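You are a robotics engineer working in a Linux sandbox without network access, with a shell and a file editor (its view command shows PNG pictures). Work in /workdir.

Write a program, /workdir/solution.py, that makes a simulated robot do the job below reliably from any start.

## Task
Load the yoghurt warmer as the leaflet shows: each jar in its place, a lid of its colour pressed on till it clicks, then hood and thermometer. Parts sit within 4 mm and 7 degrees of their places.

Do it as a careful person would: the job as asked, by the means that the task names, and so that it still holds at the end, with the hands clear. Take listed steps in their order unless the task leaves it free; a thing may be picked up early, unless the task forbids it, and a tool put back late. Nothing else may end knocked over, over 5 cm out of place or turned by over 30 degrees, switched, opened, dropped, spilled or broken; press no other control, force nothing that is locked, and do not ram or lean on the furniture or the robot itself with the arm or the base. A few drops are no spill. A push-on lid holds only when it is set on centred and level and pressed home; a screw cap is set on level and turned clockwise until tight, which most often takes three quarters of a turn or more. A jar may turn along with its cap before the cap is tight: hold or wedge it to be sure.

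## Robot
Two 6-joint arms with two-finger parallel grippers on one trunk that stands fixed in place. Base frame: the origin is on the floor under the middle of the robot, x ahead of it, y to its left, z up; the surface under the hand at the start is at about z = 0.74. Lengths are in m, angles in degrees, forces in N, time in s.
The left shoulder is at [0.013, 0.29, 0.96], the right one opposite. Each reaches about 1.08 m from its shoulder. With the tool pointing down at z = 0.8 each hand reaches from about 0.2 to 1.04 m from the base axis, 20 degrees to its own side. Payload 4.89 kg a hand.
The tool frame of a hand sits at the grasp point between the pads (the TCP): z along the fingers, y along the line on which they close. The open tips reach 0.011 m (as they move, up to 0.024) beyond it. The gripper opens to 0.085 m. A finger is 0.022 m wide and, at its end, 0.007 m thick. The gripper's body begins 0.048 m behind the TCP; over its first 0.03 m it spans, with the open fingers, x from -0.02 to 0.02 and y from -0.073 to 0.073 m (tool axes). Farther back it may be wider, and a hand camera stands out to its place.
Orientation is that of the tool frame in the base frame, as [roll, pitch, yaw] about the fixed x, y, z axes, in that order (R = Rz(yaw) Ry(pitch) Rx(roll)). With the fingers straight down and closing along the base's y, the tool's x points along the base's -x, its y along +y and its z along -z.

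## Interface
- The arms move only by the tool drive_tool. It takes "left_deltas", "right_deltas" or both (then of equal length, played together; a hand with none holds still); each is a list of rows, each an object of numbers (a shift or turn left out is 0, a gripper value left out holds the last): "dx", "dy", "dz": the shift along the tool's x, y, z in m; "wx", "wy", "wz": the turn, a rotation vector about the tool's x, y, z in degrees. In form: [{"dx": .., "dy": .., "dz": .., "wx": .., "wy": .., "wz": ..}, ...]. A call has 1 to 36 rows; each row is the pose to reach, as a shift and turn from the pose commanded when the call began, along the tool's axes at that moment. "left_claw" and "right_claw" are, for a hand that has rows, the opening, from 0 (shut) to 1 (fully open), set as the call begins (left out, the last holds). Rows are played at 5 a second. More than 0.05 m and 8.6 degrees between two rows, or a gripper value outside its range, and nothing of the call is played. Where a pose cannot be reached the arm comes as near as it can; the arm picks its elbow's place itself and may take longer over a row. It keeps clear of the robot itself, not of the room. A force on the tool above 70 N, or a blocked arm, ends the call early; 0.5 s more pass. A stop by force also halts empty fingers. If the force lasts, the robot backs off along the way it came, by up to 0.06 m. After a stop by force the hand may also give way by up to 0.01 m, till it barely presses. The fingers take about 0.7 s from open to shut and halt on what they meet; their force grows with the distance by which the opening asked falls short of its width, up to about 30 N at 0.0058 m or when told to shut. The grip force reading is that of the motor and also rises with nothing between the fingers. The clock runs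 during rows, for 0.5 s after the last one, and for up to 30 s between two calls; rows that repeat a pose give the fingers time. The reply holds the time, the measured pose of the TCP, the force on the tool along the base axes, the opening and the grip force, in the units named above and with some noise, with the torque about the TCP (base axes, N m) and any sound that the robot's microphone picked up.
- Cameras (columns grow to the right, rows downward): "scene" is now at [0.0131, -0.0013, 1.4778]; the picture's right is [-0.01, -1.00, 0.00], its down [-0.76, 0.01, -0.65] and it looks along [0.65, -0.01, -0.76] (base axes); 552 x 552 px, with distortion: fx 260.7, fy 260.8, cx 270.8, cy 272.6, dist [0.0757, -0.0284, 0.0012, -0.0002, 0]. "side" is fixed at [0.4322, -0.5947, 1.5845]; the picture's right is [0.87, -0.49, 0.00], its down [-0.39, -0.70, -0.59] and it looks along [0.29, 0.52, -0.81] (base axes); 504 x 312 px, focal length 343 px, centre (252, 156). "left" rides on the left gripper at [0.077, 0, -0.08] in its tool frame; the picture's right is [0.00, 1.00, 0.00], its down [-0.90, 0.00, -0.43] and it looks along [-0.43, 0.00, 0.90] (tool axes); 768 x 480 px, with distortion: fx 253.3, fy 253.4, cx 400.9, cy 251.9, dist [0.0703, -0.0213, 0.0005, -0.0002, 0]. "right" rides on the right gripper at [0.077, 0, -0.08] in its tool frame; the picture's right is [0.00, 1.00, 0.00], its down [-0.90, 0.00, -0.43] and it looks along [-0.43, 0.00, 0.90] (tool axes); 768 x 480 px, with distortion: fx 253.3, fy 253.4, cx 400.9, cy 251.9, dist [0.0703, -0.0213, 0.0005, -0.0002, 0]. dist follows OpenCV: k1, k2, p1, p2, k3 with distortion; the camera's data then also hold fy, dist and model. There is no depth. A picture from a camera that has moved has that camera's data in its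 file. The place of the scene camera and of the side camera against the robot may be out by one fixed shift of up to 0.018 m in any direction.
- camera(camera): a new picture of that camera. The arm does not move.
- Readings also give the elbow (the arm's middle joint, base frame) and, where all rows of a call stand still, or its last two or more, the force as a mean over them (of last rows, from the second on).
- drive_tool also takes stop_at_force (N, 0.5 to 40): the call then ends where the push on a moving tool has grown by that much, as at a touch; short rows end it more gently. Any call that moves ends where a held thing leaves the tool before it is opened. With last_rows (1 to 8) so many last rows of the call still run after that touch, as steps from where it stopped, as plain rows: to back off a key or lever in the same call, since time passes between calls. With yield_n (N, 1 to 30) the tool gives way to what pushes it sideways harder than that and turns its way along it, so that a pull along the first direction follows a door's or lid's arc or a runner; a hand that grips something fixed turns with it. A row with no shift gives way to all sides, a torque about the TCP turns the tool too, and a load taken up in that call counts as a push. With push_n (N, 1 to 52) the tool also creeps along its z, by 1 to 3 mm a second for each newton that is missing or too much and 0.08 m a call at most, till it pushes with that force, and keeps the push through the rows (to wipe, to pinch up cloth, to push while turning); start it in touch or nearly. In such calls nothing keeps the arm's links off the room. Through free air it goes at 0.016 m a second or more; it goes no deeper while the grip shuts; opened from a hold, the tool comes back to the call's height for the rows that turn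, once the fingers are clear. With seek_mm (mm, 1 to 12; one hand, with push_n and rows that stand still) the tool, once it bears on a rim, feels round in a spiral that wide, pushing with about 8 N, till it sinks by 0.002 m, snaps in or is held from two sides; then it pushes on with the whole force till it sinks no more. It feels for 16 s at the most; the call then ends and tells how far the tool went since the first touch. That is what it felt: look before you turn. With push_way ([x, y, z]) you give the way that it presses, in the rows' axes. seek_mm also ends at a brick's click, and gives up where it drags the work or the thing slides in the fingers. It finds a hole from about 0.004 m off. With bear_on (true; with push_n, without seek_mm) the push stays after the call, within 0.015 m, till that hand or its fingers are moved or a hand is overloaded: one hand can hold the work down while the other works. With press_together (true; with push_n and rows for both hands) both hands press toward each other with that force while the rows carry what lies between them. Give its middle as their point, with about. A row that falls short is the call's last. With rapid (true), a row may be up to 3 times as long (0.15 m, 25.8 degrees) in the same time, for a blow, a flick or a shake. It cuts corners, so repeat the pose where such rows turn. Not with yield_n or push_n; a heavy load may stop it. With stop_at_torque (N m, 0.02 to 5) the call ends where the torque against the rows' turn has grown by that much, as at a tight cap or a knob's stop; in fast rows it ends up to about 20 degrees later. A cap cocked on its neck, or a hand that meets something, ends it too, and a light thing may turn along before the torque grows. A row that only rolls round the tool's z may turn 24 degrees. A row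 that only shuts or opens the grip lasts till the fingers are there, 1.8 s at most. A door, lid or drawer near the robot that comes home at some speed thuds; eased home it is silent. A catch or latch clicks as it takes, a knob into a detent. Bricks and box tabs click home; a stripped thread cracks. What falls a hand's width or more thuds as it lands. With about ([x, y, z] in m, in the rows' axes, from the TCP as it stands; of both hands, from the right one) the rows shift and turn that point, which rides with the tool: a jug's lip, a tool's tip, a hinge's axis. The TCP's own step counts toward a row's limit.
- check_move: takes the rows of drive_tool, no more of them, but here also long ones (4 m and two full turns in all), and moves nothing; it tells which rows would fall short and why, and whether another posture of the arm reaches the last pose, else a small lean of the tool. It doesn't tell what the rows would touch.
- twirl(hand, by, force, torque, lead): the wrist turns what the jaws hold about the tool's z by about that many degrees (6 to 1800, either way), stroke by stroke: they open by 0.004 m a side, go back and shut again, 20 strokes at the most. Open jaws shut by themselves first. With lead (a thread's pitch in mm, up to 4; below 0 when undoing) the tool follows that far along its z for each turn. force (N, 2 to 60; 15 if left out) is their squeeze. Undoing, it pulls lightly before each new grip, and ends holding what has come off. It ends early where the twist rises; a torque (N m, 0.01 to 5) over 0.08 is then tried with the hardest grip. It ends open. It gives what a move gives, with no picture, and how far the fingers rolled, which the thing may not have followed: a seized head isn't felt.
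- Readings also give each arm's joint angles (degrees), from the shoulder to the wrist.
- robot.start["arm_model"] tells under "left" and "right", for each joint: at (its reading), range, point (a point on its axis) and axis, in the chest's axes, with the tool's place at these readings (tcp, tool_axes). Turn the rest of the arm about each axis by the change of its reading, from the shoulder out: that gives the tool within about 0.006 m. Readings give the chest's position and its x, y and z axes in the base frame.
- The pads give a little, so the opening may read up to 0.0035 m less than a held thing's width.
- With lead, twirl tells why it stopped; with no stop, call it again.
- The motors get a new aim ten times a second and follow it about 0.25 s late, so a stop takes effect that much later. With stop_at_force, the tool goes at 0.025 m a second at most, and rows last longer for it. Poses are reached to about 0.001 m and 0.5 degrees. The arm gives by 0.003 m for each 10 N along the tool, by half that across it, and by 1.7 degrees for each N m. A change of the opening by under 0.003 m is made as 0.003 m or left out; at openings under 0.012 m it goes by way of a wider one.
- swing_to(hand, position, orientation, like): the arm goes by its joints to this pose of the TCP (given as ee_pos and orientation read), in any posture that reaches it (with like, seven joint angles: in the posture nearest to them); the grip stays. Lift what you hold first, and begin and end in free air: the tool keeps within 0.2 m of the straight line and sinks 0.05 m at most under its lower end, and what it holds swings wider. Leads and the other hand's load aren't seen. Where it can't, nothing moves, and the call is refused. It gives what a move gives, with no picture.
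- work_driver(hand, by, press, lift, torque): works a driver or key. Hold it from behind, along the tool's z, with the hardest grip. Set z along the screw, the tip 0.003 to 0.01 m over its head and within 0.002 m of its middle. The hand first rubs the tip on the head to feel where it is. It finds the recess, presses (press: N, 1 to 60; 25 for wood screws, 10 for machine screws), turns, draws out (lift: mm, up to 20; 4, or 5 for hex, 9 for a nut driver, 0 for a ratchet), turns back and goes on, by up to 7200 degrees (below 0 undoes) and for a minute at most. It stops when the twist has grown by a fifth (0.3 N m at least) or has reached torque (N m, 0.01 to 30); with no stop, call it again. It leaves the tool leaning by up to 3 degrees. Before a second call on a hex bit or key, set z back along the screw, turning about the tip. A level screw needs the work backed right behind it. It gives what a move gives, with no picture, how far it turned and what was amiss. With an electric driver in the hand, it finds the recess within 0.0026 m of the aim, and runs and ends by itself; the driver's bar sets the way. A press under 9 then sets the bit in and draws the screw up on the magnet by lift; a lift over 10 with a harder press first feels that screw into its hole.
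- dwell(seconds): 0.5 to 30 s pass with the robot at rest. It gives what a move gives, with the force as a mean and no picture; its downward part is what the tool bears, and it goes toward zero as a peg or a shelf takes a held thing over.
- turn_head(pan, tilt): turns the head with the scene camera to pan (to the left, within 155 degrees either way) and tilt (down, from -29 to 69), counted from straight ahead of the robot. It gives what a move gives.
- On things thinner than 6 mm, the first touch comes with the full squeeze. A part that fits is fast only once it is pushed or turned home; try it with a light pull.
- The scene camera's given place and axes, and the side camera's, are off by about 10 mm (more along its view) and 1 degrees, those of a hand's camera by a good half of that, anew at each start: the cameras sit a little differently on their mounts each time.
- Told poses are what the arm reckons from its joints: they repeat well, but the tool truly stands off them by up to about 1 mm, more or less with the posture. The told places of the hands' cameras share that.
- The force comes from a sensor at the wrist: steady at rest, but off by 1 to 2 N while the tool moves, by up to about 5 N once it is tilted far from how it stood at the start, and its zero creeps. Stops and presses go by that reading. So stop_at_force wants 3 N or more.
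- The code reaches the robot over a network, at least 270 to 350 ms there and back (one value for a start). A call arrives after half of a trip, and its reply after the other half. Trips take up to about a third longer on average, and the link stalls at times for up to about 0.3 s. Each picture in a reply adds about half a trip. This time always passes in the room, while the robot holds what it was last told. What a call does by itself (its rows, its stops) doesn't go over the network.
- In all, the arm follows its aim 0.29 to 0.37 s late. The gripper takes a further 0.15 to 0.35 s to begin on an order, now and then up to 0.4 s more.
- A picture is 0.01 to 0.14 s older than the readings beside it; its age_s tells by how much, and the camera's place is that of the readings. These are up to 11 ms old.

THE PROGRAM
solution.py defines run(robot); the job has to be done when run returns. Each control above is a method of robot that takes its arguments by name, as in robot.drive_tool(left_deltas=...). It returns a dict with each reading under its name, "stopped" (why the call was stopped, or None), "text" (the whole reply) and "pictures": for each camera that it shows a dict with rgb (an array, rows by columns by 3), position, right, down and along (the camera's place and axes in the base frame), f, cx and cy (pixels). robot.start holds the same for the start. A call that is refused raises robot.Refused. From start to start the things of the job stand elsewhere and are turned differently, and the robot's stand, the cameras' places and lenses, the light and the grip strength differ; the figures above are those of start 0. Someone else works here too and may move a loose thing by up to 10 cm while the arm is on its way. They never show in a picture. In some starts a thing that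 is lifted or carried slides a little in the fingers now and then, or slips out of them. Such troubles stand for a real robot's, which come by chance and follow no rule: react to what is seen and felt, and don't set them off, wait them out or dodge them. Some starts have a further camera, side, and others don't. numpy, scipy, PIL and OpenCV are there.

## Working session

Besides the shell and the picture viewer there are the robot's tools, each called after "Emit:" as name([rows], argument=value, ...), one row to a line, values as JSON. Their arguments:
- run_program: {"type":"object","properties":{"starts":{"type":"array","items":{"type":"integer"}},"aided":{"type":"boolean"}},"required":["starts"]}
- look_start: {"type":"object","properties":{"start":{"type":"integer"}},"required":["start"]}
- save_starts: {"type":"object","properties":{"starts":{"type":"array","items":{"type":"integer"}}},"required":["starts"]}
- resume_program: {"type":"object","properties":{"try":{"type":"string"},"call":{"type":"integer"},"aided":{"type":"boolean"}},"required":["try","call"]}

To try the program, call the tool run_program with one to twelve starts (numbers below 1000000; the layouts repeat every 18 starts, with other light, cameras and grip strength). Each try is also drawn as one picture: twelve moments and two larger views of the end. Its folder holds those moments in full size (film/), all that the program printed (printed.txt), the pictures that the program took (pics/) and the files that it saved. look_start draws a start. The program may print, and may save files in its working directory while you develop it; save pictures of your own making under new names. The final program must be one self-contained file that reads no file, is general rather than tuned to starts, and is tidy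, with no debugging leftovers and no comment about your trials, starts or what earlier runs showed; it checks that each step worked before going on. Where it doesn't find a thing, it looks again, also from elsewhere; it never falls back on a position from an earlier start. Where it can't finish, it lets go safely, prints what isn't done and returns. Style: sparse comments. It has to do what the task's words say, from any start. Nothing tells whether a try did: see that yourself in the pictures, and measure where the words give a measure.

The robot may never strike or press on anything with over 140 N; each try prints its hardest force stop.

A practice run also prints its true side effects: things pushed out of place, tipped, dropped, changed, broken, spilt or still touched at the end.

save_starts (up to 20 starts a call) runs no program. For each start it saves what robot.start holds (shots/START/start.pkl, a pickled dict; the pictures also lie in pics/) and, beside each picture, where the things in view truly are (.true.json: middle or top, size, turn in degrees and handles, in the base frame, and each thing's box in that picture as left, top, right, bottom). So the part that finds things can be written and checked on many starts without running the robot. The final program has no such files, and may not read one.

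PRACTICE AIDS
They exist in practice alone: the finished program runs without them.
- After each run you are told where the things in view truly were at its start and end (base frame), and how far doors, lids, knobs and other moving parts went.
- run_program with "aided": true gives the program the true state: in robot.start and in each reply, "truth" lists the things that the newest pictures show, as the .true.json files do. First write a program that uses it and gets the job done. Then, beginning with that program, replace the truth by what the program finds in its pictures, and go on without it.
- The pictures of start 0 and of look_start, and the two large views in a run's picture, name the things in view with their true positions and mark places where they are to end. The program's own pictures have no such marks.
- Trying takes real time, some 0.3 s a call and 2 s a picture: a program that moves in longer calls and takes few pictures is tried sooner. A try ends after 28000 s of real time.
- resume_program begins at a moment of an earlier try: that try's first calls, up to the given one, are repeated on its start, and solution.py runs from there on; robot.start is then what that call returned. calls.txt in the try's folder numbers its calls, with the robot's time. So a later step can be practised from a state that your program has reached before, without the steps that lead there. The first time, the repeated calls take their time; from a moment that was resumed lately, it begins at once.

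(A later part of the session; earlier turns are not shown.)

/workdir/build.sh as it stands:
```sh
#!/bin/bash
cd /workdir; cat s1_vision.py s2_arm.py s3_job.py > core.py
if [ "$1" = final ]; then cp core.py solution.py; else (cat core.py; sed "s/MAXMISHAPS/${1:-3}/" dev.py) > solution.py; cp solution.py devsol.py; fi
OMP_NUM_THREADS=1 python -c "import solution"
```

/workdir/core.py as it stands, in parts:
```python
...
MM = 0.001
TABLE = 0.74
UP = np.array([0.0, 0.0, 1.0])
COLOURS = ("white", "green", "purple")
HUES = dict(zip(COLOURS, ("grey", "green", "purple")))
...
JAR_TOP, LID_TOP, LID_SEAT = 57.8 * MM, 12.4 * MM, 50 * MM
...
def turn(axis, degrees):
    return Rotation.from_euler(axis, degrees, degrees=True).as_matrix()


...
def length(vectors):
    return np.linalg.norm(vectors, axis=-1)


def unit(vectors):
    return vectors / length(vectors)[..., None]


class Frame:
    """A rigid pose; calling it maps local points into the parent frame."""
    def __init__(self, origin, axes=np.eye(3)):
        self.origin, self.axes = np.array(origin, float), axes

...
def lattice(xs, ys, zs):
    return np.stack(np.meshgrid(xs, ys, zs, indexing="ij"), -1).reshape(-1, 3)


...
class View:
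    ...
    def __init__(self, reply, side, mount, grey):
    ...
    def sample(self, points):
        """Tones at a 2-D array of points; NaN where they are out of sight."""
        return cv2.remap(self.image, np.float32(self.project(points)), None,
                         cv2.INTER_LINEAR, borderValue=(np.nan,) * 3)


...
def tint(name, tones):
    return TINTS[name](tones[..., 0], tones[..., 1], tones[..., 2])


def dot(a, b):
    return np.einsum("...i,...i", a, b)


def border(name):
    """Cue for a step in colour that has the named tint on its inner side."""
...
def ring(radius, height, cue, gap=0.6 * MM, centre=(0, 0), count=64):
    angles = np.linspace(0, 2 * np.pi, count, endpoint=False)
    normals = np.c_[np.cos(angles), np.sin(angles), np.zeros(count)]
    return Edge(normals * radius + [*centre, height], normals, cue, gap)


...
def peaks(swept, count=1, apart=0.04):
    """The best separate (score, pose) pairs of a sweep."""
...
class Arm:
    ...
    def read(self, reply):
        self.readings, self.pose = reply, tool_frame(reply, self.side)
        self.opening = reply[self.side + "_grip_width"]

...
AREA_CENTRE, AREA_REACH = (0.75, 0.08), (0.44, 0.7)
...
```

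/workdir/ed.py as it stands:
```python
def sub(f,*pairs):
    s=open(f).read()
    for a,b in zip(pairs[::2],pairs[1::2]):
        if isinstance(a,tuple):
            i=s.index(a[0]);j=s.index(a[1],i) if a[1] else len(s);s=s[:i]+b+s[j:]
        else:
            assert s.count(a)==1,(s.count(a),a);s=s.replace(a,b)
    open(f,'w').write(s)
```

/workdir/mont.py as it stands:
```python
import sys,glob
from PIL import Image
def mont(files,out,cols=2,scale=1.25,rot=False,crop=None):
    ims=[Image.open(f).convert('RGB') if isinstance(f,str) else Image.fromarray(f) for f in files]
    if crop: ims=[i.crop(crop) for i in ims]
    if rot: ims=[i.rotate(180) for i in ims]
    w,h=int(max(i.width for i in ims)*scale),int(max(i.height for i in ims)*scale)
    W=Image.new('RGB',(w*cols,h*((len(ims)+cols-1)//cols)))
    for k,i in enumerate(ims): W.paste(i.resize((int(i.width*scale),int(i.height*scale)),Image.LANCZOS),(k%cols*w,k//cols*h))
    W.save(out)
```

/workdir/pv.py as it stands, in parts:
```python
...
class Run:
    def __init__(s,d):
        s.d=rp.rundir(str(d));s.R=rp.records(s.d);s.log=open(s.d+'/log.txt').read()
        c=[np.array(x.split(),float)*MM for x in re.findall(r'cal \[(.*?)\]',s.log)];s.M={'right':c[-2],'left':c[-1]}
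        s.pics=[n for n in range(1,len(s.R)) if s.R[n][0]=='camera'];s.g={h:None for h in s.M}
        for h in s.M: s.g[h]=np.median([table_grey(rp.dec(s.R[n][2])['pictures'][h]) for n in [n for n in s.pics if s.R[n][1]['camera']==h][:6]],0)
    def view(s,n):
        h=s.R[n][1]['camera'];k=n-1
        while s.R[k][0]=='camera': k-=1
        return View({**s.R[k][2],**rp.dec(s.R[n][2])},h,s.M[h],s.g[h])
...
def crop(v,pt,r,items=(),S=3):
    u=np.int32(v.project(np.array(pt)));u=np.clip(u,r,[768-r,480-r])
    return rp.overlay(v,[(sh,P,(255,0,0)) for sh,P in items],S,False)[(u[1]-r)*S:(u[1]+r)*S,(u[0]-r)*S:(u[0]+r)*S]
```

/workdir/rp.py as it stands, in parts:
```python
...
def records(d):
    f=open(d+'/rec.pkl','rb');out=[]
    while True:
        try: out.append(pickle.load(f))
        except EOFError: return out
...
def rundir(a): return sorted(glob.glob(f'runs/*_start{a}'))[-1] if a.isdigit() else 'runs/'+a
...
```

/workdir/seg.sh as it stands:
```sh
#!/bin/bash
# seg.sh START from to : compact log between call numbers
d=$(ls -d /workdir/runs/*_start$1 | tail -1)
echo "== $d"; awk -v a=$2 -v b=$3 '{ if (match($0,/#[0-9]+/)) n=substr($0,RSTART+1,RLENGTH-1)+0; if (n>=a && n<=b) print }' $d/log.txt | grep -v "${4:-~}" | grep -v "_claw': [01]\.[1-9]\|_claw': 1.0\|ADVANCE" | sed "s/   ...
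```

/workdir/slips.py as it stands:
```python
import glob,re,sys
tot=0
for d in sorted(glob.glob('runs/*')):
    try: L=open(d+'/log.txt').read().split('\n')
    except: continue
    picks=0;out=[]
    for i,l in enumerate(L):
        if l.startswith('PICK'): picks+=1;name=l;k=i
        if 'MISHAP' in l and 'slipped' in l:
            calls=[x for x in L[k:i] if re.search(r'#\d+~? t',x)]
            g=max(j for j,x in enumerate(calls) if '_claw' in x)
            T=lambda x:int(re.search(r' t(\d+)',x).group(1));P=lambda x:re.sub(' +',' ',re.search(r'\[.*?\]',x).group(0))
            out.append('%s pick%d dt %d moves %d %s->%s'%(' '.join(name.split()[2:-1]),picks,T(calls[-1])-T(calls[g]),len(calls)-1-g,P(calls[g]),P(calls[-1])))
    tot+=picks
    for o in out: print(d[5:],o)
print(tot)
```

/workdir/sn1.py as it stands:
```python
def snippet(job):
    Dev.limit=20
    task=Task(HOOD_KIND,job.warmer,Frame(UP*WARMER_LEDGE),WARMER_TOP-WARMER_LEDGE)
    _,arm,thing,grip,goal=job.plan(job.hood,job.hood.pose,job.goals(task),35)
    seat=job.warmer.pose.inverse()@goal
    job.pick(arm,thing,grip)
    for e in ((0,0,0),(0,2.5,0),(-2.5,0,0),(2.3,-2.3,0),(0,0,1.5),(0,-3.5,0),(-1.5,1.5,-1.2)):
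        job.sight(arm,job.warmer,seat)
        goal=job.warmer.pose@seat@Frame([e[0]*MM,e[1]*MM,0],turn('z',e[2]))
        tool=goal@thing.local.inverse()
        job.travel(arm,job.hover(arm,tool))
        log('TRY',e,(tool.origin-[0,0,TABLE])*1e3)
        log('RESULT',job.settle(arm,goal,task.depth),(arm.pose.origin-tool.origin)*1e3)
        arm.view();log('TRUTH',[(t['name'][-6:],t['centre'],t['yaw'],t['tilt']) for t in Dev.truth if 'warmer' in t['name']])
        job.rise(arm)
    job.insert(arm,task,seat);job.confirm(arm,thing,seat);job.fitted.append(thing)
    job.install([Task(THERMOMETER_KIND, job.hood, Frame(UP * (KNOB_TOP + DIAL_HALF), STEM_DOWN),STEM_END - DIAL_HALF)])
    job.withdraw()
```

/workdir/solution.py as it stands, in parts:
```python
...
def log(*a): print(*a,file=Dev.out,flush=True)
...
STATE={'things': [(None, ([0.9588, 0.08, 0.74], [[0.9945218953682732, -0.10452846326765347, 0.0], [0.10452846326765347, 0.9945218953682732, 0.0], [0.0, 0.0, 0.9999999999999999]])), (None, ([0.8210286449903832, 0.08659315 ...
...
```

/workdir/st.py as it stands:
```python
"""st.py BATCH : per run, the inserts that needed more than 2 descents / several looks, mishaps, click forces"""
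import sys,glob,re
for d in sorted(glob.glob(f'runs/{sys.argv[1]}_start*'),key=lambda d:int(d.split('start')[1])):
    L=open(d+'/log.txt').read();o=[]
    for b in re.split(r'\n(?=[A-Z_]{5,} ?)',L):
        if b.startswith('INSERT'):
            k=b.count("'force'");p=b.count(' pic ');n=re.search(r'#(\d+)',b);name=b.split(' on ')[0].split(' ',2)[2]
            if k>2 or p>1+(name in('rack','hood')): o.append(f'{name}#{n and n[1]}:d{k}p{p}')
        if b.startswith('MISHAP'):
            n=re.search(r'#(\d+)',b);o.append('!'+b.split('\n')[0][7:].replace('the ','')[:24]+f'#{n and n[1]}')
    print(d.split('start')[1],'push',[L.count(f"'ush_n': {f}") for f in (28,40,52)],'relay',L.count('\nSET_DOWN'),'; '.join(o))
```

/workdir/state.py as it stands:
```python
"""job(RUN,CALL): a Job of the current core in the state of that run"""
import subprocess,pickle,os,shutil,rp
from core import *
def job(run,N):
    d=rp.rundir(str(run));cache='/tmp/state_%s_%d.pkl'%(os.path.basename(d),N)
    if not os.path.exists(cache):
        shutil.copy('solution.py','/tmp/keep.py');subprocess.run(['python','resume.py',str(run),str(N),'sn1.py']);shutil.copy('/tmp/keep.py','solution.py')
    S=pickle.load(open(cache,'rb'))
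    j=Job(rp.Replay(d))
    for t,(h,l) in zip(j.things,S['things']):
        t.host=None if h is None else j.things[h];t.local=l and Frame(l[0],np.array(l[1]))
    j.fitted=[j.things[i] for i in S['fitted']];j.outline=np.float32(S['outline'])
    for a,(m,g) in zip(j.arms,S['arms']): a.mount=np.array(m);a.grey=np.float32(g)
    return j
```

Emit:
resume_program(try="013_start17", call=110, aided=true)

```text
start 17: the program ran to its end; ended at 619 s after 165 calls; force stops 0; side effects: sh jar lid4 on the floor; picture: runs/015_start17/film.png
truly, at the start (base frame, m): yoghurt warmer middle [0.821, 0.086, 0.765], turned -90.0 degrees; jar rack middle [0.982, 0.497, 0.769], turned 55.0 degrees; plain yoghurt jar middle [0.922, -0.175, 0.769], turned -11.0 degrees; plain yoghurt jar middle [0.873, -0.087, 0.769], turned 63.0 degrees; pandan yoghurt jar middle [0.839, -0.326, 0.769], turned -89.0 degrees; pandan yoghurt jar middle [0.821, -0.171, 0.769], turned 59.0 degrees; taro yoghurt jar middle [0.757, -0.342, 0.769], turned 147.0 degrees; taro yoghurt jar middle [1.007, -0.334, 0.769], turned -37.0 degrees; warmer hood middle [0.678, 0.392, 0.771], turned -88.0 degrees; dial thermometer middle [0.688, 0.201, 0.758], turned 177.0 degrees; jar lid middle [0.613, -0.235, 0.746], turned -57.0 degrees; jar lid middle [0.719, -0.249, 0.746], turned -96.0 degrees; jar lid middle [0.636, -0.317, 0.746], turned -4.0 degrees; jar lid middle [0.655, 0.034, 0.746], turned 137.0 degrees; jar lid middle [0.596, -0.141, 0.746], turned -37.0 degrees; jar lid middle [0.71, -0.112, 0.746], turned 40.0 degrees
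truly, at the end (base frame, m): yoghurt warmer middle [0.821, 0.086, 0.765], turned -90.0 degrees; jar rack middle [0.82, 0.086, 0.779], turned 90.0 degrees; plain yoghurt jar middle [0.795, -0.076, 0.765], turned -10.0 degrees; plain yoghurt jar middle [0.85, 0.008, 0.787], turned 74.0 degrees; pandan yoghurt jar middle [0.784, 0.085, 0.779], turned -74.0 degrees; pandan yoghurt jar middle [0.858, 0.086, 0.779], turned 89.0 degrees; taro yoghurt jar middle [0.784, 0.014, 0.779], turned 177.0 degrees; taro yoghurt jar middle [0.814, -0.196, 0.769], turned 95.0 degrees; warmer hood middle [0.678, 0.392, 0.771], turned -88.0 degrees; dial thermometer middle [0.688, 0.201, 0.758], turned 177.0 degrees; jar lid middle [0.646, 0.461, 0.786], turned -26.0 degrees; jar lid middle [0.8, 0.101, 0.796], turned -59.0 degrees; jar lid middle [0.66, 0.025, 0.759], turned 149.0 degrees; jar lid middle [0.655, 0.033, 0.746], turned 136.0 degrees; jar lid middle [1.22, 0.98, 0.006], turned 10.0 degrees; jar lid middle [0.71, -0.112, 0.746], turned 40.0 degrees
```

```bash
cd /workdir && grep "LANDED\|MISHAP\|NOPLAN" runs/015_start17/log.txt | cut -c1-330; grep "CLOSE\|pic" runs/015_start17/log.txt | tail -46 | tr '\n' ' '; OMP_NUM_THREADS=1 python rp.py raw 17 108 121 127 139
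```

```text
LANDED white jar [866.3  27.1] {'name': 'plain yoghurt jar', 'centre': [0.852, 0.008, 0.787], 'size': [0.05, 0.05, 0.058], 'yaw': 72.0, 'tilt': 43, 'foot_top_z': [0.748, 0.826]}
LANDED white jar [820.5 -36.4] {'name': 'plain yoghurt jar', 'centre': [0.795, -0.076, 0.765], 'size': [0.05, 0.05, 0.058], 'yaw': -10.0, 'tilt': 90, 'foot_top_z': [0.731, 0.8]}
LANDED purple jar [ 741.2 -112. ] {'name': 'plain yoghurt jar', 'centre': [0.795, -0.076, 0.765], 'size': [0.05, 0.05, 0.058], 'yaw': -10.0, 'tilt': 90, 'foot_top_z': [0.731, 0.8]}
LANDED white lid [795.5  95.2] {'name': 'jar lid', 'centre': [0.8, 0.101, 0.796], 'size': [0.054, 0.054, 0.013], 'yaw': -59.0, 'tilt': 70, 'foot_top_z': [0.759, 0.833]}
LANDED green lid [727.8  27. ] {'name': 'jar lid', 'centre': [0.66, 0.025, 0.759], 'size': [0.054, 0.054, 0.013], 'yaw': 149.0, 'tilt': 180, 'foot_top_z': [0.753, 0.766]}
LANDED white lid [645.6 460.9] {'name': 'jar lid', 'centre': [0.646, 0.461, 0.786], 'size': [0.054, 0.054, 0.013], 'yaw': -26.0, 'tilt': 0, 'foot_top_z': [0.78, 0.793]}
MISHAP the green lid is not where it was
LANDED purple lid [595.2 120.8] {'name': 'jar lid', 'centre': [0.655, 0.033, 0.746], 'size': [0.054, 0.054, 0.013], 'yaw': 136.0, 'tilt': 0, 'foot_top_z': [0.74, 0.753]}
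  #72 pic left   #81 pic left   #84 pic right   #86 pic right   #88 pic right   #90 pic right   #92 pic right   #94 pic right   #97 pic left   #99 pic left   #101 pic left   #103 pic left   #105 pic left   #107 pic left CLOSE white jar   #109 pic left   #112 pic right   #115 pic left CLOSE white jar   #118 pic right   #120 pic right   #123 pic left CLOSE purple jar   #126 pic right   #128 pic right   #130 pic right CLOSE white lid   #133 pic left   #135 pic left   #137 pic left CLOSE green lid   #139 pic left   #142 pic right   #145 pic left CLOSE white lid   #147 pic left   #149 pic left   #151 pic left CLOSE green lid   #153 pic left   #155 pic left   #157 pic left CLOSE purple lid   #159 pic left   #162 pic right   #165 pic left Traceback (most recent call last):
  File "/workdir/rp.py", line 35, in <module>
    R=records(d);mont([list(dec(R[n][2])['pictures'].values())[0]['rgb'] for n in ns],'v/a.png',cols=min(2,len(ns)),scale=1,rot=True);sys.exit()
                       ~~~~~~~~~~~~~~~~~~~~~~~~~~~~~~~~~~~~~~~^^^
IndexError: list index out of range
```

```bash
cd /workdir && OMP_NUM_THREADS=1 python rp.py raw 17 109 118 126 139
```

```text
(no output)
```

View /workdir/v/a.png

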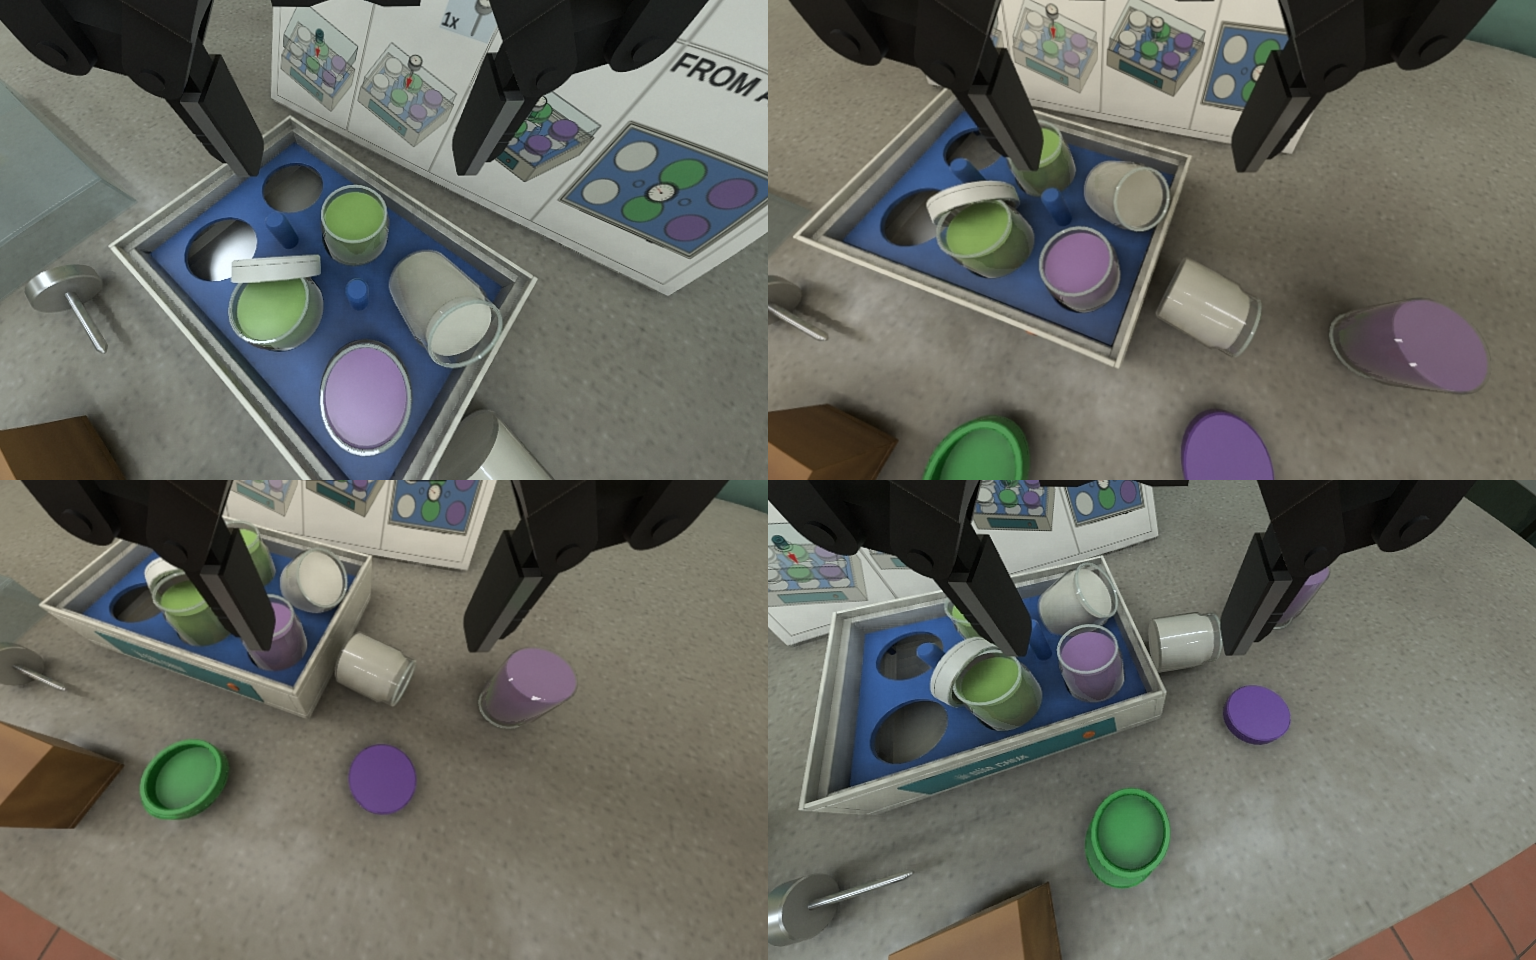

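```bash
cd /workdir
./build.sh 7
```

```text
(no output)
```

Emit:
run_program(starts=[36,37,38,39,40,41])

```text
start 36: the program ran to its end; ended at 752 s after 325 calls; force stops 0; side effects: none; picture: runs/016_start36/film.png
truly, at the start (base frame, m): yoghurt warmer middle [0.749, 0.014, 0.765], turned -3.0 degrees; jar rack middle [0.839, 0.419, 0.769], turned -179.0 degrees; plain yoghurt jar middle [0.971, -0.198, 0.769], turned 114.0 degrees; plain yoghurt jar middle [0.664, -0.272, 0.769], turned 151.0 degrees; pandan yoghurt jar middle [0.659, -0.437, 0.769], turned -24.0 degrees; pandan yoghurt jar middle [0.754, 0.169, 0.769], turned 2.0 degrees; taro yoghurt jar middle [0.887, -0.306, 0.769], turned -162.0 degrees; taro yoghurt jar middle [0.783, -0.254, 0.769], turned 163.0 degrees; warmer hood middle [0.608, 0.332, 0.771], turned -90.0 degrees; dial thermometer middle [0.641, -0.138, 0.758], turned -28.0 degrees; jar lid middle [0.55, -0.077, 0.746], turned -88.0 degrees; jar lid middle [0.839, -0.399, 0.746], turned -132.0 degrees; jar lid middle [0.727, -0.131, 0.746], turned 29.0 degrees; jar lid middle [0.549, -0.238, 0.746], turned -95.0 degrees; jar lid middle [0.817, -0.153, 0.746], turned 36.0 degrees; jar lid middle [0.726, -0.355, 0.746], turned 166.0 degrees
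truly, at the end (base frame, m): yoghurt warmer middle [0.749, 0.015, 0.765], turned -3.0 degrees; jar rack middle [0.749, 0.015, 0.779], turned 177.0 degrees; plain yoghurt jar middle [0.68, 0.056, 0.779], turned 20.0 degrees; plain yoghurt jar middle [0.676, -0.017, 0.779], turned 177.0 degrees; pandan yoghurt jar middle [0.747, -0.021, 0.779], turned 48.0 degrees; pandan yoghurt jar middle [0.752, 0.052, 0.779], turned -31.0 degrees; taro yoghurt jar middle [0.822, 0.048, 0.779], turned -135.0 degrees; taro yoghurt jar middle [0.818, -0.025, 0.779], turned -171.0 degrees; warmer hood middle [0.75, 0.014, 0.815], turned 177.0 degrees; dial thermometer middle [0.751, 0.014, 0.824], turned 56.0 degrees; jar lid middle [0.68, 0.056, 0.805], turned -91.0 degrees; jar lid middle [0.676, -0.017, 0.805], turned -121.0 degrees; jar lid middle [0.747, -0.021, 0.805], turned 7.0 degrees; jar lid middle [0.752, 0.052, 0.805], turned -83.0 degrees; jar lid middle [0.822, 0.048, 0.805], turned 17.0 degrees; jar lid middle [0.818, -0.025, 0.805], turned 178.0 degrees
The warmer is loaded.

start 37: the program ran to its end; ended at 825 s after 344 calls; force stops 0; side effects: none; picture: runs/016_start37/film.png
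truly, at the start (base frame, m): yoghurt warmer middle [0.662, 0.182, 0.765], turned -90.0 degrees; jar rack middle [0.71, 0.463, 0.769], turned -90.0 degrees; plain yoghurt jar middle [0.574, -0.294, 0.769], turned 135.0 degrees; plain yoghurt jar middle [0.577, -0.017, 0.769], turned -95.0 degrees; pandan yoghurt jar middle [0.662, -0.12, 0.769], turned -174.0 degrees; pandan yoghurt jar middle [0.697, -0.005, 0.769], turned 166.0 degrees; taro yoghurt jar middle [0.661, -0.274, 0.769], turned 82.0 degrees; taro yoghurt jar middle [0.907, -0.166, 0.769], turned 53.0 degrees; warmer hood middle [0.516, 0.473, 0.771], turned 101.0 degrees; dial thermometer middle [0.434, 0.185, 0.758], turned -24.0 degrees; jar lid middle [0.814, -0.099, 0.746], turned 29.0 degrees; jar lid middle [0.573, -0.142, 0.746], turned -110.0 degrees; jar lid middle [0.498, 0.051, 0.746], turned -24.0 degrees; jar lid middle [0.489, -0.29, 0.746], turned -95.0 degrees; jar lid middle [0.468, -0.07, 0.746], turned -54.0 degrees; jar lid middle [0.486, -0.179, 0.746], turned -25.0 degrees
truly, at the end (base frame, m): yoghurt warmer middle [0.662, 0.182, 0.765], turned -90.0 degrees; jar rack middle [0.663, 0.181, 0.779], turned -90.0 degrees; plain yoghurt jar middle [0.627, 0.254, 0.779], turned 166.0 degrees; plain yoghurt jar middle [0.698, 0.252, 0.779], turned -110.0 degrees; pandan yoghurt jar middle [0.699, 0.181, 0.779], turned -159.0 degrees; pandan yoghurt jar middle [0.626, 0.181, 0.779], turned -179.0 degrees; taro yoghurt jar middle [0.701, 0.109, 0.779], turned 112.0 degrees; taro yoghurt jar middle [0.627, 0.11, 0.779], turned 83.0 degrees; warmer hood middle [0.661, 0.182, 0.815], turned 90.0 degrees; dial thermometer middle [0.661, 0.182, 0.824], turned 64.0 degrees; jar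 lid middle [0.627, 0.254, 0.805], turned 44.0 degrees; jar lid middle [0.698, 0.252, 0.805], turned -94.0 degrees; jar lid middle [0.699, 0.181, 0.805], turned -23.0 degrees; jar lid middle [0.626, 0.181, 0.805], turned -80.0 degrees; jar lid middle [0.701, 0.109, 0.805], turned -54.0 degrees; jar lid middle [0.627, 0.11, 0.805], turned -10.0 degrees
The warmer is loaded.

start 38: the program ran to its end; ended at 1014 s after 457 calls; force stops 0; side effects: none; picture: runs/016_start38/film.png
truly, at the start (base frame, m): yoghurt warmer middle [0.715, 0.13, 0.765], turned -79.0 degrees; jar rack middle [0.756, 0.4, 0.769], turned -89.0 degrees; plain yoghurt jar middle [0.613, -0.289, 0.769], turned -33.0 degrees; plain yoghurt jar middle [0.712, -0.076, 0.769], turned -118.0 degrees; pandan yoghurt jar middle [0.969, -0.069, 0.769], turned 2.0 degrees; pandan yoghurt jar middle [0.852, -0.076, 0.769], turned -159.0 degrees; taro yoghurt jar middle [0.956, -0.239, 0.769], turned 117.0 degrees; taro yoghurt jar middle [0.803, -0.209, 0.769], turned -1.0 degrees; warmer hood middle [0.566, 0.433, 0.771], turned -98.0 degrees; dial thermometer middle [0.537, 0.257, 0.758], turned -179.0 degrees; jar lid middle [0.524, 0.034, 0.746], turned 133.0 degrees; jar lid middle [0.769, -0.296, 0.746], turned -90.0 degrees; jar lid middle [0.513, -0.056, 0.746], turned 34.0 degrees; jar lid middle [0.585, -0.373, 0.746], turned 99.0 degrees; jar lid middle [0.514, -0.189, 0.746], turned 21.0 degrees; jar lid middle [0.656, -0.178, 0.746], turned -94.0 degrees
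truly, at the end (base frame, m): yoghurt warmer middle [0.715, 0.13, 0.765], turned -79.0 degrees; jar rack middle [0.716, 0.131, 0.779], turned -79.0 degrees; plain yoghurt jar middle [0.667, 0.194, 0.779], turned -52.0 degrees; plain yoghurt jar middle [0.738, 0.207, 0.779], turned -115.0 degrees; pandan yoghurt jar middle [0.681, 0.124, 0.779], turned -32.0 degrees; pandan yoghurt jar middle [0.752, 0.138, 0.779], turned -149.0 degrees; taro yoghurt jar middle [0.694, 0.053, 0.779], turned 158.0 degrees; taro yoghurt jar middle [0.765, 0.068, 0.779], turned 25.0 degrees; warmer hood middle [0.566, 0.433, 0.771], turned -98.0 degrees; dial thermometer middle [0.537, 0.257, 0.758], turned -179.0 degrees; jar lid middle [0.738, 0.207, 0.805], turned 174.0 degrees; jar lid middle [0.769, -0.296, 0.746], turned -90.0 degrees; jar lid middle [0.752, 0.138, 0.805], turned 30.0 degrees; jar lid middle [0.603, -0.139, 0.746], turned -112.0 degrees; jar lid middle [0.765, 0.068, 0.805], turned 32.0 degrees; jar lid middle [0.694, 0.053, 0.805], turned -98.0 degrees
Setback: the green jar is not where it was.
Setback: the green lid slipped out of the fingers.
Setback: the green lid is not where it was.
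Setback: the green lid is not where it was.
Setback: the green lid is not where it was.
Setback: the green lid is not where it was.
Setback: the green lid is not where it was.
Not fitted: hood, white lid, green lid, thermometer.

start 39: the program ran to its end; ended at 1075 s after 477 calls; force stops 0; side effects: none; picture: runs/016_start39/film.png
truly, at the start (base frame, m): yoghurt warmer middle [0.742, 0.283, 0.765], turned 89.0 degrees; jar rack middle [0.828, 0.587, 0.769], turned -95.0 degrees; plain yoghurt jar middle [0.843, -0.078, 0.769], turned -125.0 degrees; plain yoghurt jar middle [0.716, 0.042, 0.769], turned -15.0 degrees; pandan yoghurt jar middle [0.81, -0.199, 0.769], turned -25.0 degrees; pandan yoghurt jar middle [0.631, 0.089, 0.769], turned 82.0 degrees; taro yoghurt jar middle [0.609, -0.155, 0.769], turned 118.0 degrees; taro yoghurt jar middle [0.742, -0.048, 0.769], turned -55.0 degrees; warmer hood middle [0.63, 0.542, 0.771], turned -88.0 degrees; dial thermometer middle [0.844, 0.024, 0.758], turned 8.0 degrees; jar lid middle [0.542, 0.033, 0.746], turned -102.0 degrees; jar lid middle [0.72, -0.136, 0.746], turned 56.0 degrees; jar lid middle [0.624, -0.036, 0.746], turned 82.0 degrees; jar lid middle [0.547, -0.06, 0.746], turned 88.0 degrees; jar lid middle [0.56, 0.17, 0.746], turned 19.0 degrees; jar lid middle [0.985, -0.068, 0.746], turned 129.0 degrees
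truly, at the end (base frame, m): yoghurt warmer middle [0.743, 0.283, 0.765], turned 89.0 degrees; jar rack middle [0.742, 0.282, 0.779], turned -91.0 degrees; plain yoghurt jar middle [0.705, 0.212, 0.779], turned -66.0 degrees; plain yoghurt jar middle [0.779, 0.209, 0.779], turned -31.0 degrees; pandan yoghurt jar middle [0.705, 0.282, 0.779], turned 9.0 degrees; pandan yoghurt jar middle [0.78, 0.281, 0.779], turned 96.0 degrees; taro yoghurt jar middle [0.781, 0.352, 0.779], turned 117.0 degrees; taro yoghurt jar middle [0.708, 0.354, 0.779], turned -71.0 degrees; warmer hood middle [0.63, 0.542, 0.771], turned -88.0 degrees; dial thermometer middle [0.844, 0.024, 0.758], turned 8.0 degrees; jar lid middle [0.779, 0.209, 0.805], turned -88.0 degrees; jar lid middle [0.705, 0.212, 0.805], turned 70.0 degrees; jar lid middle [0.78, 0.281, 0.805], turned 96.0 degrees; jar lid middle [0.642, 0.172, 0.767], turned 72.0 degrees; jar lid middle [0.781, 0.352, 0.805], turned 64.0 degrees; jar lid middle [0.708, 0.354, 0.805], turned 138.0 degrees
Setback: the green lid slipped out of the fingers.
Setback: no green lid is in sight.
Setback: no green lid is in sight.
Setback: no green lid is in sight.
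Setback: no green lid is in sight.
Setback: no green lid is in sight.
Setback: no green lid is in sight.
Not fitted: hood, green lid, thermometer.

start 40: the program ran to its end; ended at 802 s after 336 calls; force stops 0; side effects: none; picture: runs/016_start40/film.png
truly, at the start (base frame, m): yoghurt warmer middle [0.798, 0.217, 0.765], turned 97.0 degrees; jar rack middle [0.812, 0.522, 0.769], turned 76.0 degrees; plain yoghurt jar middle [0.874, -0.087, 0.769], turned 111.0 degrees; plain yoghurt jar middle [0.563, 0.134, 0.769], turned 148.0 degrees; pandan yoghurt jar middle [0.95, -0.188, 0.769], turned 99.0 degrees; pandan yoghurt jar middle [0.65, 0.114, 0.769], turned -51.0 degrees; taro yoghurt jar middle [0.647, -0.142, 0.769], turned -120.0 degrees; taro yoghurt jar middle [0.765, -0.231, 0.769], turned -32.0 degrees; warmer hood middle [0.607, 0.456, 0.771], turned -90.0 degrees; dial thermometer middle [0.559, 0.257, 0.758], turned -5.0 degrees; jar lid middle [0.557, -0.08, 0.746], turned -60.0 degrees; jar lid middle [0.661, 0.025, 0.746], turned 162.0 degrees; jar lid middle [0.862, 0.036, 0.746], turned 168.0 degrees; jar lid middle [0.595, -0.275, 0.746], turned 11.0 degrees; jar lid middle [0.562, 0.02, 0.746], turned -86.0 degrees; jar lid middle [0.759, 0.005, 0.746], turned -165.0 degrees
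truly, at the end (base frame, m): yoghurt warmer middle [0.798, 0.217, 0.765], turned 97.0 degrees; jar rack middle [0.798, 0.217, 0.779], turned 96.0 degrees; plain yoghurt jar middle [0.771, 0.141, 0.779], turned 133.0 degrees; plain yoghurt jar middle [0.844, 0.15, 0.779], turned 154.0 degrees; pandan yoghurt jar middle [0.761, 0.213, 0.779], turned 105.0 degrees; pandan yoghurt jar middle [0.835, 0.221, 0.779], turned -44.0 degrees; taro yoghurt jar middle [0.827, 0.292, 0.779], turned -128.0 degrees; taro yoghurt jar middle [0.755, 0.284, 0.779], turned -25.0 degrees; warmer hood middle [0.798, 0.218, 0.815], turned -83.0 degrees; dial thermometer middle [0.799, 0.218, 0.824], turned 93.0 degrees; jar lid middle [0.771, 0.141, 0.805], turned -53.0 degrees; jar lid middle [0.844, 0.15, 0.805], turned 167.0 degrees; jar lid middle [0.761, 0.213, 0.805], turned -156.0 degrees; jar lid middle [0.835, 0.221, 0.805], turned 33.0 degrees; jar lid middle [0.827, 0.292, 0.805], turned -79.0 degrees; jar lid middle [0.755, 0.284, 0.805], turned -144.0 degrees
The warmer is loaded.

start 41: the program ran to its end; ended at 1004 s after 422 calls; force stops 0; side effects: none; picture: runs/016_start41/film.png
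truly, at the start (base frame, m): yoghurt warmer middle [0.761, 0.115, 0.765], turned -93.0 degrees; jar rack middle [0.807, 0.414, 0.769], turned -105.0 degrees; plain yoghurt jar middle [0.576, -0.205, 0.769], turned -1.0 degrees; plain yoghurt jar middle [0.657, -0.08, 0.769], turned -49.0 degrees; pandan yoghurt jar middle [0.971, -0.258, 0.769], turned -124.0 degrees; pandan yoghurt jar middle [0.889, -0.075, 0.769], turned 115.0 degrees; taro yoghurt jar middle [0.994, -0.103, 0.769], turned 23.0 degrees; taro yoghurt jar middle [0.776, -0.351, 0.769], turned 105.0 degrees; warmer hood middle [0.609, 0.441, 0.771], turned -92.0 degrees; dial thermometer middle [0.567, 0.065, 0.758], turned 91.0 degrees; jar lid middle [0.532, -0.004, 0.746], turned 104.0 degrees; jar lid middle [0.611, -0.331, 0.746], turned 10.0 degrees; jar lid middle [0.555, -0.099, 0.746], turned 54.0 degrees; jar lid middle [0.811, -0.164, 0.746], turned -160.0 degrees; jar lid middle [0.622, 0.001, 0.746], turned 96.0 degrees; jar lid middle [0.714, -0.202, 0.746], turned 71.0 degrees
truly, at the end (base frame, m): yoghurt warmer middle [0.761, 0.116, 0.765], turned -93.0 degrees; jar rack middle [0.763, 0.117, 0.779], turned -93.0 degrees; plain yoghurt jar middle [0.804, 0.186, 0.779], turned -4.0 degrees; plain yoghurt jar middle [0.73, 0.191, 0.779], turned -66.0 degrees; pandan yoghurt jar middle [0.727, 0.119, 0.779], turned -127.0 degrees; pandan yoghurt jar middle [0.8, 0.115, 0.779], turned 98.0 degrees; taro yoghurt jar middle [0.795, 0.044, 0.779], turned 141.0 degrees; taro yoghurt jar middle [0.724, 0.048, 0.779], turned 132.0 degrees; warmer hood middle [0.761, 0.116, 0.815], turned -93.0 degrees; dial thermometer middle [0.762, 0.116, 0.824], turned 91.0 degrees; jar lid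 middle [0.804, 0.186, 0.805], turned 117.0 degrees; jar lid middle [0.73, 0.191, 0.805], turned 38.0 degrees; jar lid middle [0.8, 0.115, 0.805], turned 81.0 degrees; jar lid middle [0.727, 0.119, 0.805], turned -135.0 degrees; jar lid middle [0.724, 0.048, 0.805], turned 93.0 degrees; jar lid middle [0.795, 0.044, 0.805], turned 69.0 degrees
The warmer is loaded.
```

```bash
cd /workdir && python slips.py | tail -4; OMP_NUM_THREADS=1 python st.py 016; grep -B4 "MISHAP the green lid is not" runs/016_start38/log.txt | head -12 | cut -c1-150; grep -A70 "MISHAP the green lid slipped" runs/016_start39/log.txt | grep pic | tr '\n' ' '
```

```text
013_start16 hood grip(w28 lean0) pick17 dt 3 moves 1 [612.5 456.1 65.3]->[612.4 456. 155.3]
016_start38 green lid grip(w54 lean0) pick13 dt 5 moves 2 [ 585.5 -372.6 22.9]->[ 630. -204.5 115.9]
016_start39 green lid grip(w54 lean0) pick12 dt 5 moves 2 [548.1 -60.7 22.5]->[678. 165. 114.3]
439
36 push [6, 0, 0] relay 0 purple lid#186:d1p2
37 push [5, 0, 0] relay 1 hood#284:d5p4
38 push [4, 0, 0] relay 0 !green jar is not where i#None; !green lid slipped out of#None; !green lid is not where i#None; !green lid is not where i#None; !green lid is not where i#None; !green lid is not where i#None; !green lid is not where i#None
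39 push [5, 0, 0] relay 1 !green lid slipped out of#None; !no green lid is in sight#None; !no green lid is in sight#None; !no green lid is in sight#None; !no green lid is in sight#None; !no green lid is in sight#None; !no green lid is in sight#None
40 push [6, 0, 0] relay 1 
41 push [6, 0, 0] relay 1 white lid#270:d2p2; hood#295:d45p6
  #317~ t740 l [ 603.1 -139.5  102.8] F [ 0.3 -0.3  0.2] w85.2   
  #318 pic left
    ~peaks [0.92]
    fit s0.30 v1.00 [-0.3  1.4  0. ] [0. 0. 0.]
MISHAP the green lid is not where it was
--
  #351~ t806 l [ 604.  -138.7  103.4] F [ 0.3 -0.3  0.2] w85.2   
  #352 pic left
    ~peaks [0.92]
    fit s0.30 v1.00 [-0.5  1.2  0. ] [0. 0. 0.]
MISHAP the green lid is not where it was
--
  #247 pic right   #249 pic right   #251 pic right   #253 pic right   #255 pic right   #257 pic right   #261 pic left   #263 pic left   #265 pic left   #267 pic left   #269 pic left   #271 pic left   #273 pic left   #275 pic left   #278 pic right   #285 pic right 
```

```bash
cd /workdir && cat > t19.py <<'E'
from pv import *
a=Run(38);b=Run(39)
ims=[crop(a.view(318),[.603,-.139,.75],80)]+[crop(b.view(n),[.642,.172,.767],80) for n in (267,269,271)]
mont(ims,'v/a.png',cols=4,scale=.7,rot=True)
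E
OMP_NUM_THREADS=1 python t19.py; ./seg.sh 41 290 335 | grep -v "fit s" | cut -c1-130 | head -60
```

```text
== /workdir/runs/016_start41
 #292 t714 l [610.3 441.4 65.9] F [-0.3 -0.3 1.1] w52.4  
INSERT left hood on warmer [ 0. 0. 44.] y180.0
 #296 pic left
 load s0.56/0.70 [-0.1 0.3 -0.9] [-0. -0.3 0. ] 
 #298 pic left
 load s0.57/0.66 [ 0.2 0.1 -0.7] [-0. -0.2 -0. ] 
 refit False rack [-2.1 0.5 10. ] y-180.0 
 find_warmer True 
 #300 t736 l [761.7 115.8 118.3] F [-0.1 -0.7 -1. ] w28.1  touch
 #301 t738 l [761.8 115.7 118.3] F [-0.5 -0.1 0.3] w28.1 {'force': 10} touch
 #303 t741 l [763.9 116. 118.1] F [-0.5 -1. 0.1] w28.1  touch
 #304 t743 l [763.9 116. 118.1] F [-0.5 0. 1. ] w28.1 {'force': 10} touch
 #306 t747 l [760.8 115.7 114.7] F [ 0.2 -0.3 -1.5] w28.1  touch
 #307 t748 l [760.8 115.7 114.6] F [-1. -0.7 0.6] w28.1 {'force': 10} touch
 #309 t752 l [761.9 114.1 114.7] F [-0.2 -0.1 -1.1] w28.1  touch
 #310 t754 l [762.2 114.1 114.7] F [-0.8 0. 1. ] w28.1 {'force': 10} touch
 #312 t758 l [761.4 116.9 118.3] F [-1. -3. -2.1] w28.1  touch
 #313 t760 l [761.9 116.3 114.9] F [ 0.2 -3.3 0.1] w28.1 {'force': 10} touch
 #315 t763 l [761.8 116. 118.2] F [-0.2 -0.6 -1.3] w28.1  touch
 #316 t765 l [761.8 115.6 118.1] F [-0.8 -0.8 1.5] w28.1 {'force': 10} touch
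 #318 t768 l [762. 115.2 118.1] F [-1.1 -1.1 -1.1] w28.1  touch
 #319 t770 l [762. 115.3 118.1] F [-0.6 -3.7 0.4] w28.1 {'force': 10} touch
 #321 t774 l [763.1 114.2 114.9] F [-0.9 0.5 -1.6] w28.1  touch
 #322 t775 l [763.1 114.2 114.7] F [-4. -0.2 0.4] w28.1 {'force': 10} touch
 #324 t779 l [760.4 117.1 119.3] F [-0.2 -3.4 -2.7] w28.1  touch
 #325 t781 l [760.9 116.5 114.7] F [-0.3 -3.3 0.3] w28.1 {'force': 10} touch
 #327 t785 l [760.6 114.5 114.8] F [ 2.5 -0.8 -1.3] w28.1  touch
 #328 t786 l [760.8 114.5 114.4] F [-0.2 0.1 1.8] w28.1 {'force': 10} touch
 #330 t790 l [763.1 116.8 116. ] F [-2.5 -3.1 -1.9] w28.1  touch
 #331 t792 l [762.8 116.4 114.6] F [-3.1 -4.1 0.4] w28.1 {'force': 10} touch
 #334 pic left
 load s0.63/0.68 [-0.5 0.4 -4.4] [0. 0.4 0.2] MOVED 
```

View /workdir/v/a.png

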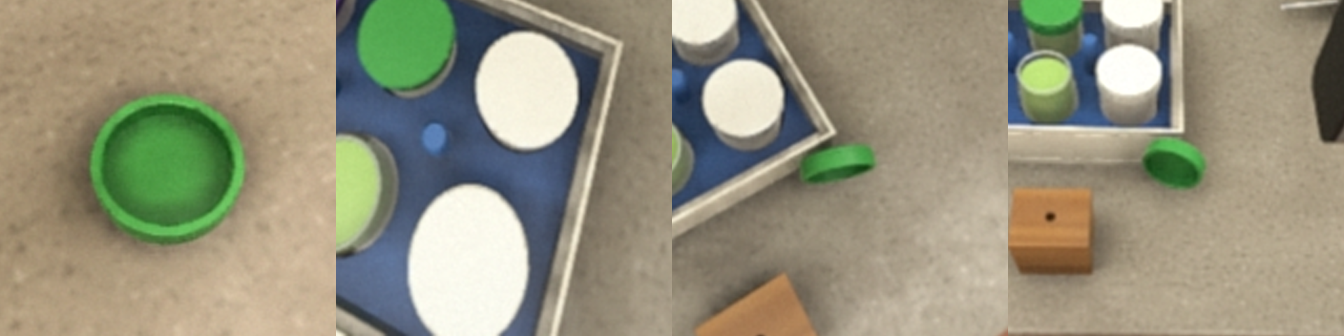

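```bash
cd /workdir && cat > tum.py <<'E'
from core import *
Crease = namedtuple("Crease", "points first second cue")

def drum(radius, low, high, cue):
    rim = ring(radius, 0, None, count=24)
    faces = [rim.normals @ turn("z", s * 7.5) for s in (-1, 1)]
    parts = [(rim.points + UP * z, rim.normals, 0 * rim.normals + UP * s) for z, s in ((low, -1), (high, 1))]
    parts += [(rim.points + UP * z, *faces) for z in np.arange(low + 3 * MM, high, 7 * MM)]
    return Crease(*map(np.concatenate, zip(*parts)), cue)

def blade(edge):
    return Crease(edge.points, edge.normals / 20 + UP, edge.normals / 20 - UP, edge.cue)

def match(views, crease, origins, axes, gap):
    total, count = np.zeros((2, len(origins)))
    for view in views:
        eyes = np.einsum("ni,nij->nj", view.camera.origin - origins, axes)
        a, b = (eyes @ face.T - dot(crease.points, face) for face in (crease.first, crease.second))
        n, p = np.nonzero(a * b < 0)
        normals = unit(crease.first[p] * abs(b[n, p, None]) + crease.second[p] * abs(a[n, p, None]))
        local = crease.points[p, None] + normals[:, None] * [[-gap], [0], [gap]]
        probes = local @ axes[n].transpose(0, 2, 1) + origins[n, None]
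        tones = np.concatenate([view.sample(part) for part in np.array_split(probes, len(n) // 30000 + 1)])
        cue = crease.cue(*tones.transpose(1, 0, 2))
        total += np.bincount(n, np.nan_to_num(cue * cue / (cue * cue + 0.03)), len(origins))
        count += np.bincount(n, 1 - 0.7 * np.isnan(cue), len(origins))
    return total / np.maximum(count, 1)

def tumble(views, crease, centres, turns):
    middle = crease.points.mean(axis=0)
    size = length(crease.points - middle).mean()
    def poses(guesses):
        axes = Rotation.from_rotvec(guesses[:, 3:] / size).as_matrix()
        return guesses[:, :3] - axes @ middle, axes
    guesses = np.c_[np.repeat(centres, len(turns), 0), np.tile(turns * size, (len(centres), 1))]
    scores = match(views, crease, *poses(guesses), 7 * MM)
    moves = np.r_[np.zeros((1, 6)), np.eye(6), -np.eye(6)]
    for gap, keep in ((5, 300), (3, 100), (2, 30), (1.2, 10)):
        guesses = guesses[np.argsort(-scores)[:keep]]
        for stride in (0.8,) * 4 + (0.4,) * 5:
            trials = guesses[:, None] + moves * stride * gap * MM
            scores = match(views, crease, *poses(trials.reshape(-1, 6)), gap * MM).reshape(len(trials), -1)
            guesses, scores = trials[np.arange(len(trials)), scores.argmax(1)], scores.max(1)
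    origins, axes = poses(guesses[[scores.argmax()]])
    return scores.max(), Frame(origins[0], axes[0])

def blotches(views, hue, centre=AREA_CENTRE, reach=AREA_REACH):
    xs, ys = (np.arange(c - r, c + r, 5 * MM) for c, r in zip(centre, reach))
    places = lattice(xs, ys, TABLE + np.arange(8, 90, 10) * MM)
    total, weights = 0, 0.02 * len(views)
    for view in views:
        share = tint(hue, view.sample(places.reshape(len(xs), -1, 3))).ravel()
        weight = unit(view.camera.origin - places)[:, 2] ** 4 * ~np.isnan(share)
        total, weights = total + weight * np.nan_to_num(share), weights + weight
    scores = cv2.GaussianBlur((total / weights).reshape(len(xs), len(ys), -1), (0, 0), 1.2)
    return scores.ravel(), places, np.zeros(len(places))
TURNS=lattice(*[np.radians(np.arange(-90,91,22.5))]*2,[0]);TURNS=TURNS[length(TURNS)<1.7]
NEAR=lattice(*[np.arange(-24,25,8)*MM]*3);NEAR=NEAR[length(NEAR)<.029]
E
python - <<'E'
from ed import sub
sub('pv.py',"    def __init__(s,d):\n        s.d=rp.rundir(str(d));s.R=rp.records(s.d);s.log=open(s.d+'/log.txt').read()\n",
"""    def __init__(s,d):
        s.d=rp.rundir(str(d));s.R=rp.records(s.d);s.log=open(s.d+'/log.txt').read()
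        s.pics=[n for n in range(1,len(s.R)) if s.R[n][0]=='camera']
        m=re.search(r'^STATE=(.*)$',open(s.d+'/solution.py').read(),re.M)
        if m:
            A=eval(m.group(1))['arms'];s.M={h:np.array(a[0]) for h,a in zip(('right','left'),A)};s.g={h:np.float32(a[1]) for h,a in zip(('right','left'),A)};return
""")
E
cat > t20.py <<'E'
from pv import *
from tum import *
import time
r=Run('015_start17')
C=[('white','jar',[.85,.008,.787],(109,112,115)),('white','jar',[.795,-.076,.765],(118,120,123)),('purple','jar',[.814,-.196,.769],(126,128,130)),('white','lid',[.8,.101,.796],(133,135,137)),('green','lid',[.66,.025,.759],(139,142,145)),('white','lid',[.646,.461,.786],(147,149,151)),('purple','lid',[.71,-.112,.746],(126,128,130)),('green','jar',[.858,.086,.779],(133,135,137))]
W=[r.view(n) for n in r.pics if 84<=n<=107]
for c in COLOURS:
    t=time.time();print(c,[(round(float(s),2),np.int32(p.origin*1e3).tolist()) for s,p in peaks(blotches(W,c),9)],time.time()-t)
ims=[]
for c,k,p,ns in C:
    V=[r.view(n) for n in ns];t=time.time()
    D=drum(26.5*MM,0,LID_TOP,border(HUES[c])) if k=='lid' else drum(22.6*MM,3*MM,49.5*MM,border(HUES[c]))
    s,P=tumble(V,D,NEAR+p+[.008,-.005,.01],TURNS)
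    m=P(D.points.mean(0))
    print(c,k,'%.2f'%s,(m-p)*1e3,'lean %.0f'%P.lean,'%.1fs'%(time.time()-t))
    ims+=[crop(v,p,70,[([D._replace(points=D.points[:48])],P)],2) for v in V]
mont(ims,'v/a.png',cols=6,scale=.9,rot=True)
E
OMP_NUM_THREADS=1 python t20.py
```

```text
white [(0.91, [655, 460, 788]), (0.9, [790, -74, 778]), (0.9, [980, 50, 758]), (0.89, [990, 10, 748]), (0.89, [850, 0, 798]), (0.87, [990, -49, 748]), (0.86, [950, 270, 758]), (0.86, [960, 160, 768]), (0.86, [960, 70, 788])] 0.62538743019104
green [(0.93, [660, 20, 748]), (0.91, [860, 85, 798]), (0.89, [775, 85, 808]), (0.87, [650, 25, 788]), (0.7, [775, 85, 768]), (0.69, [870, 85, 758]), (0.61, [635, 50, 758]), (0.5, [1010, -64, 818]), (0.46, [640, 0, 818])] 0.56929612159729
purple [(0.94, [705, -109, 748]), (0.93, [815, -194, 768]), (0.91, [805, -194, 808]), (0.91, [785, 15, 808]), (0.78, [785, 15, 768]), (0.7, [710, -119, 788]), (0.49, [1005, -94, 788]), (0.47, [850, -199, 748]), (0.4, [685, -89, 778])] 0.5743513107299805
white jar 0.67 [2.  1.2 3.4] lean 49 2.8s
white jar 0.70 [0.8 5.1 2.3] lean 84 2.7s
purple jar 0.42 [ 5.3 -4.2  7. ] lean 24 2.8s
white lid 0.91 [-0.5 -0.2  1.4] lean 72 1.9s
green lid 0.85 [0.5 0.8 1.8] lean 34 1.9s
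white lid 0.76 [-0.4 -0.2  1.8] lean 4 2.0s
purple lid 0.90 [-0.3  1.   0.7] lean 4 1.8s
green jar 0.41 [ 7.8 -6.  -1.9] lean 35 2.7s
```

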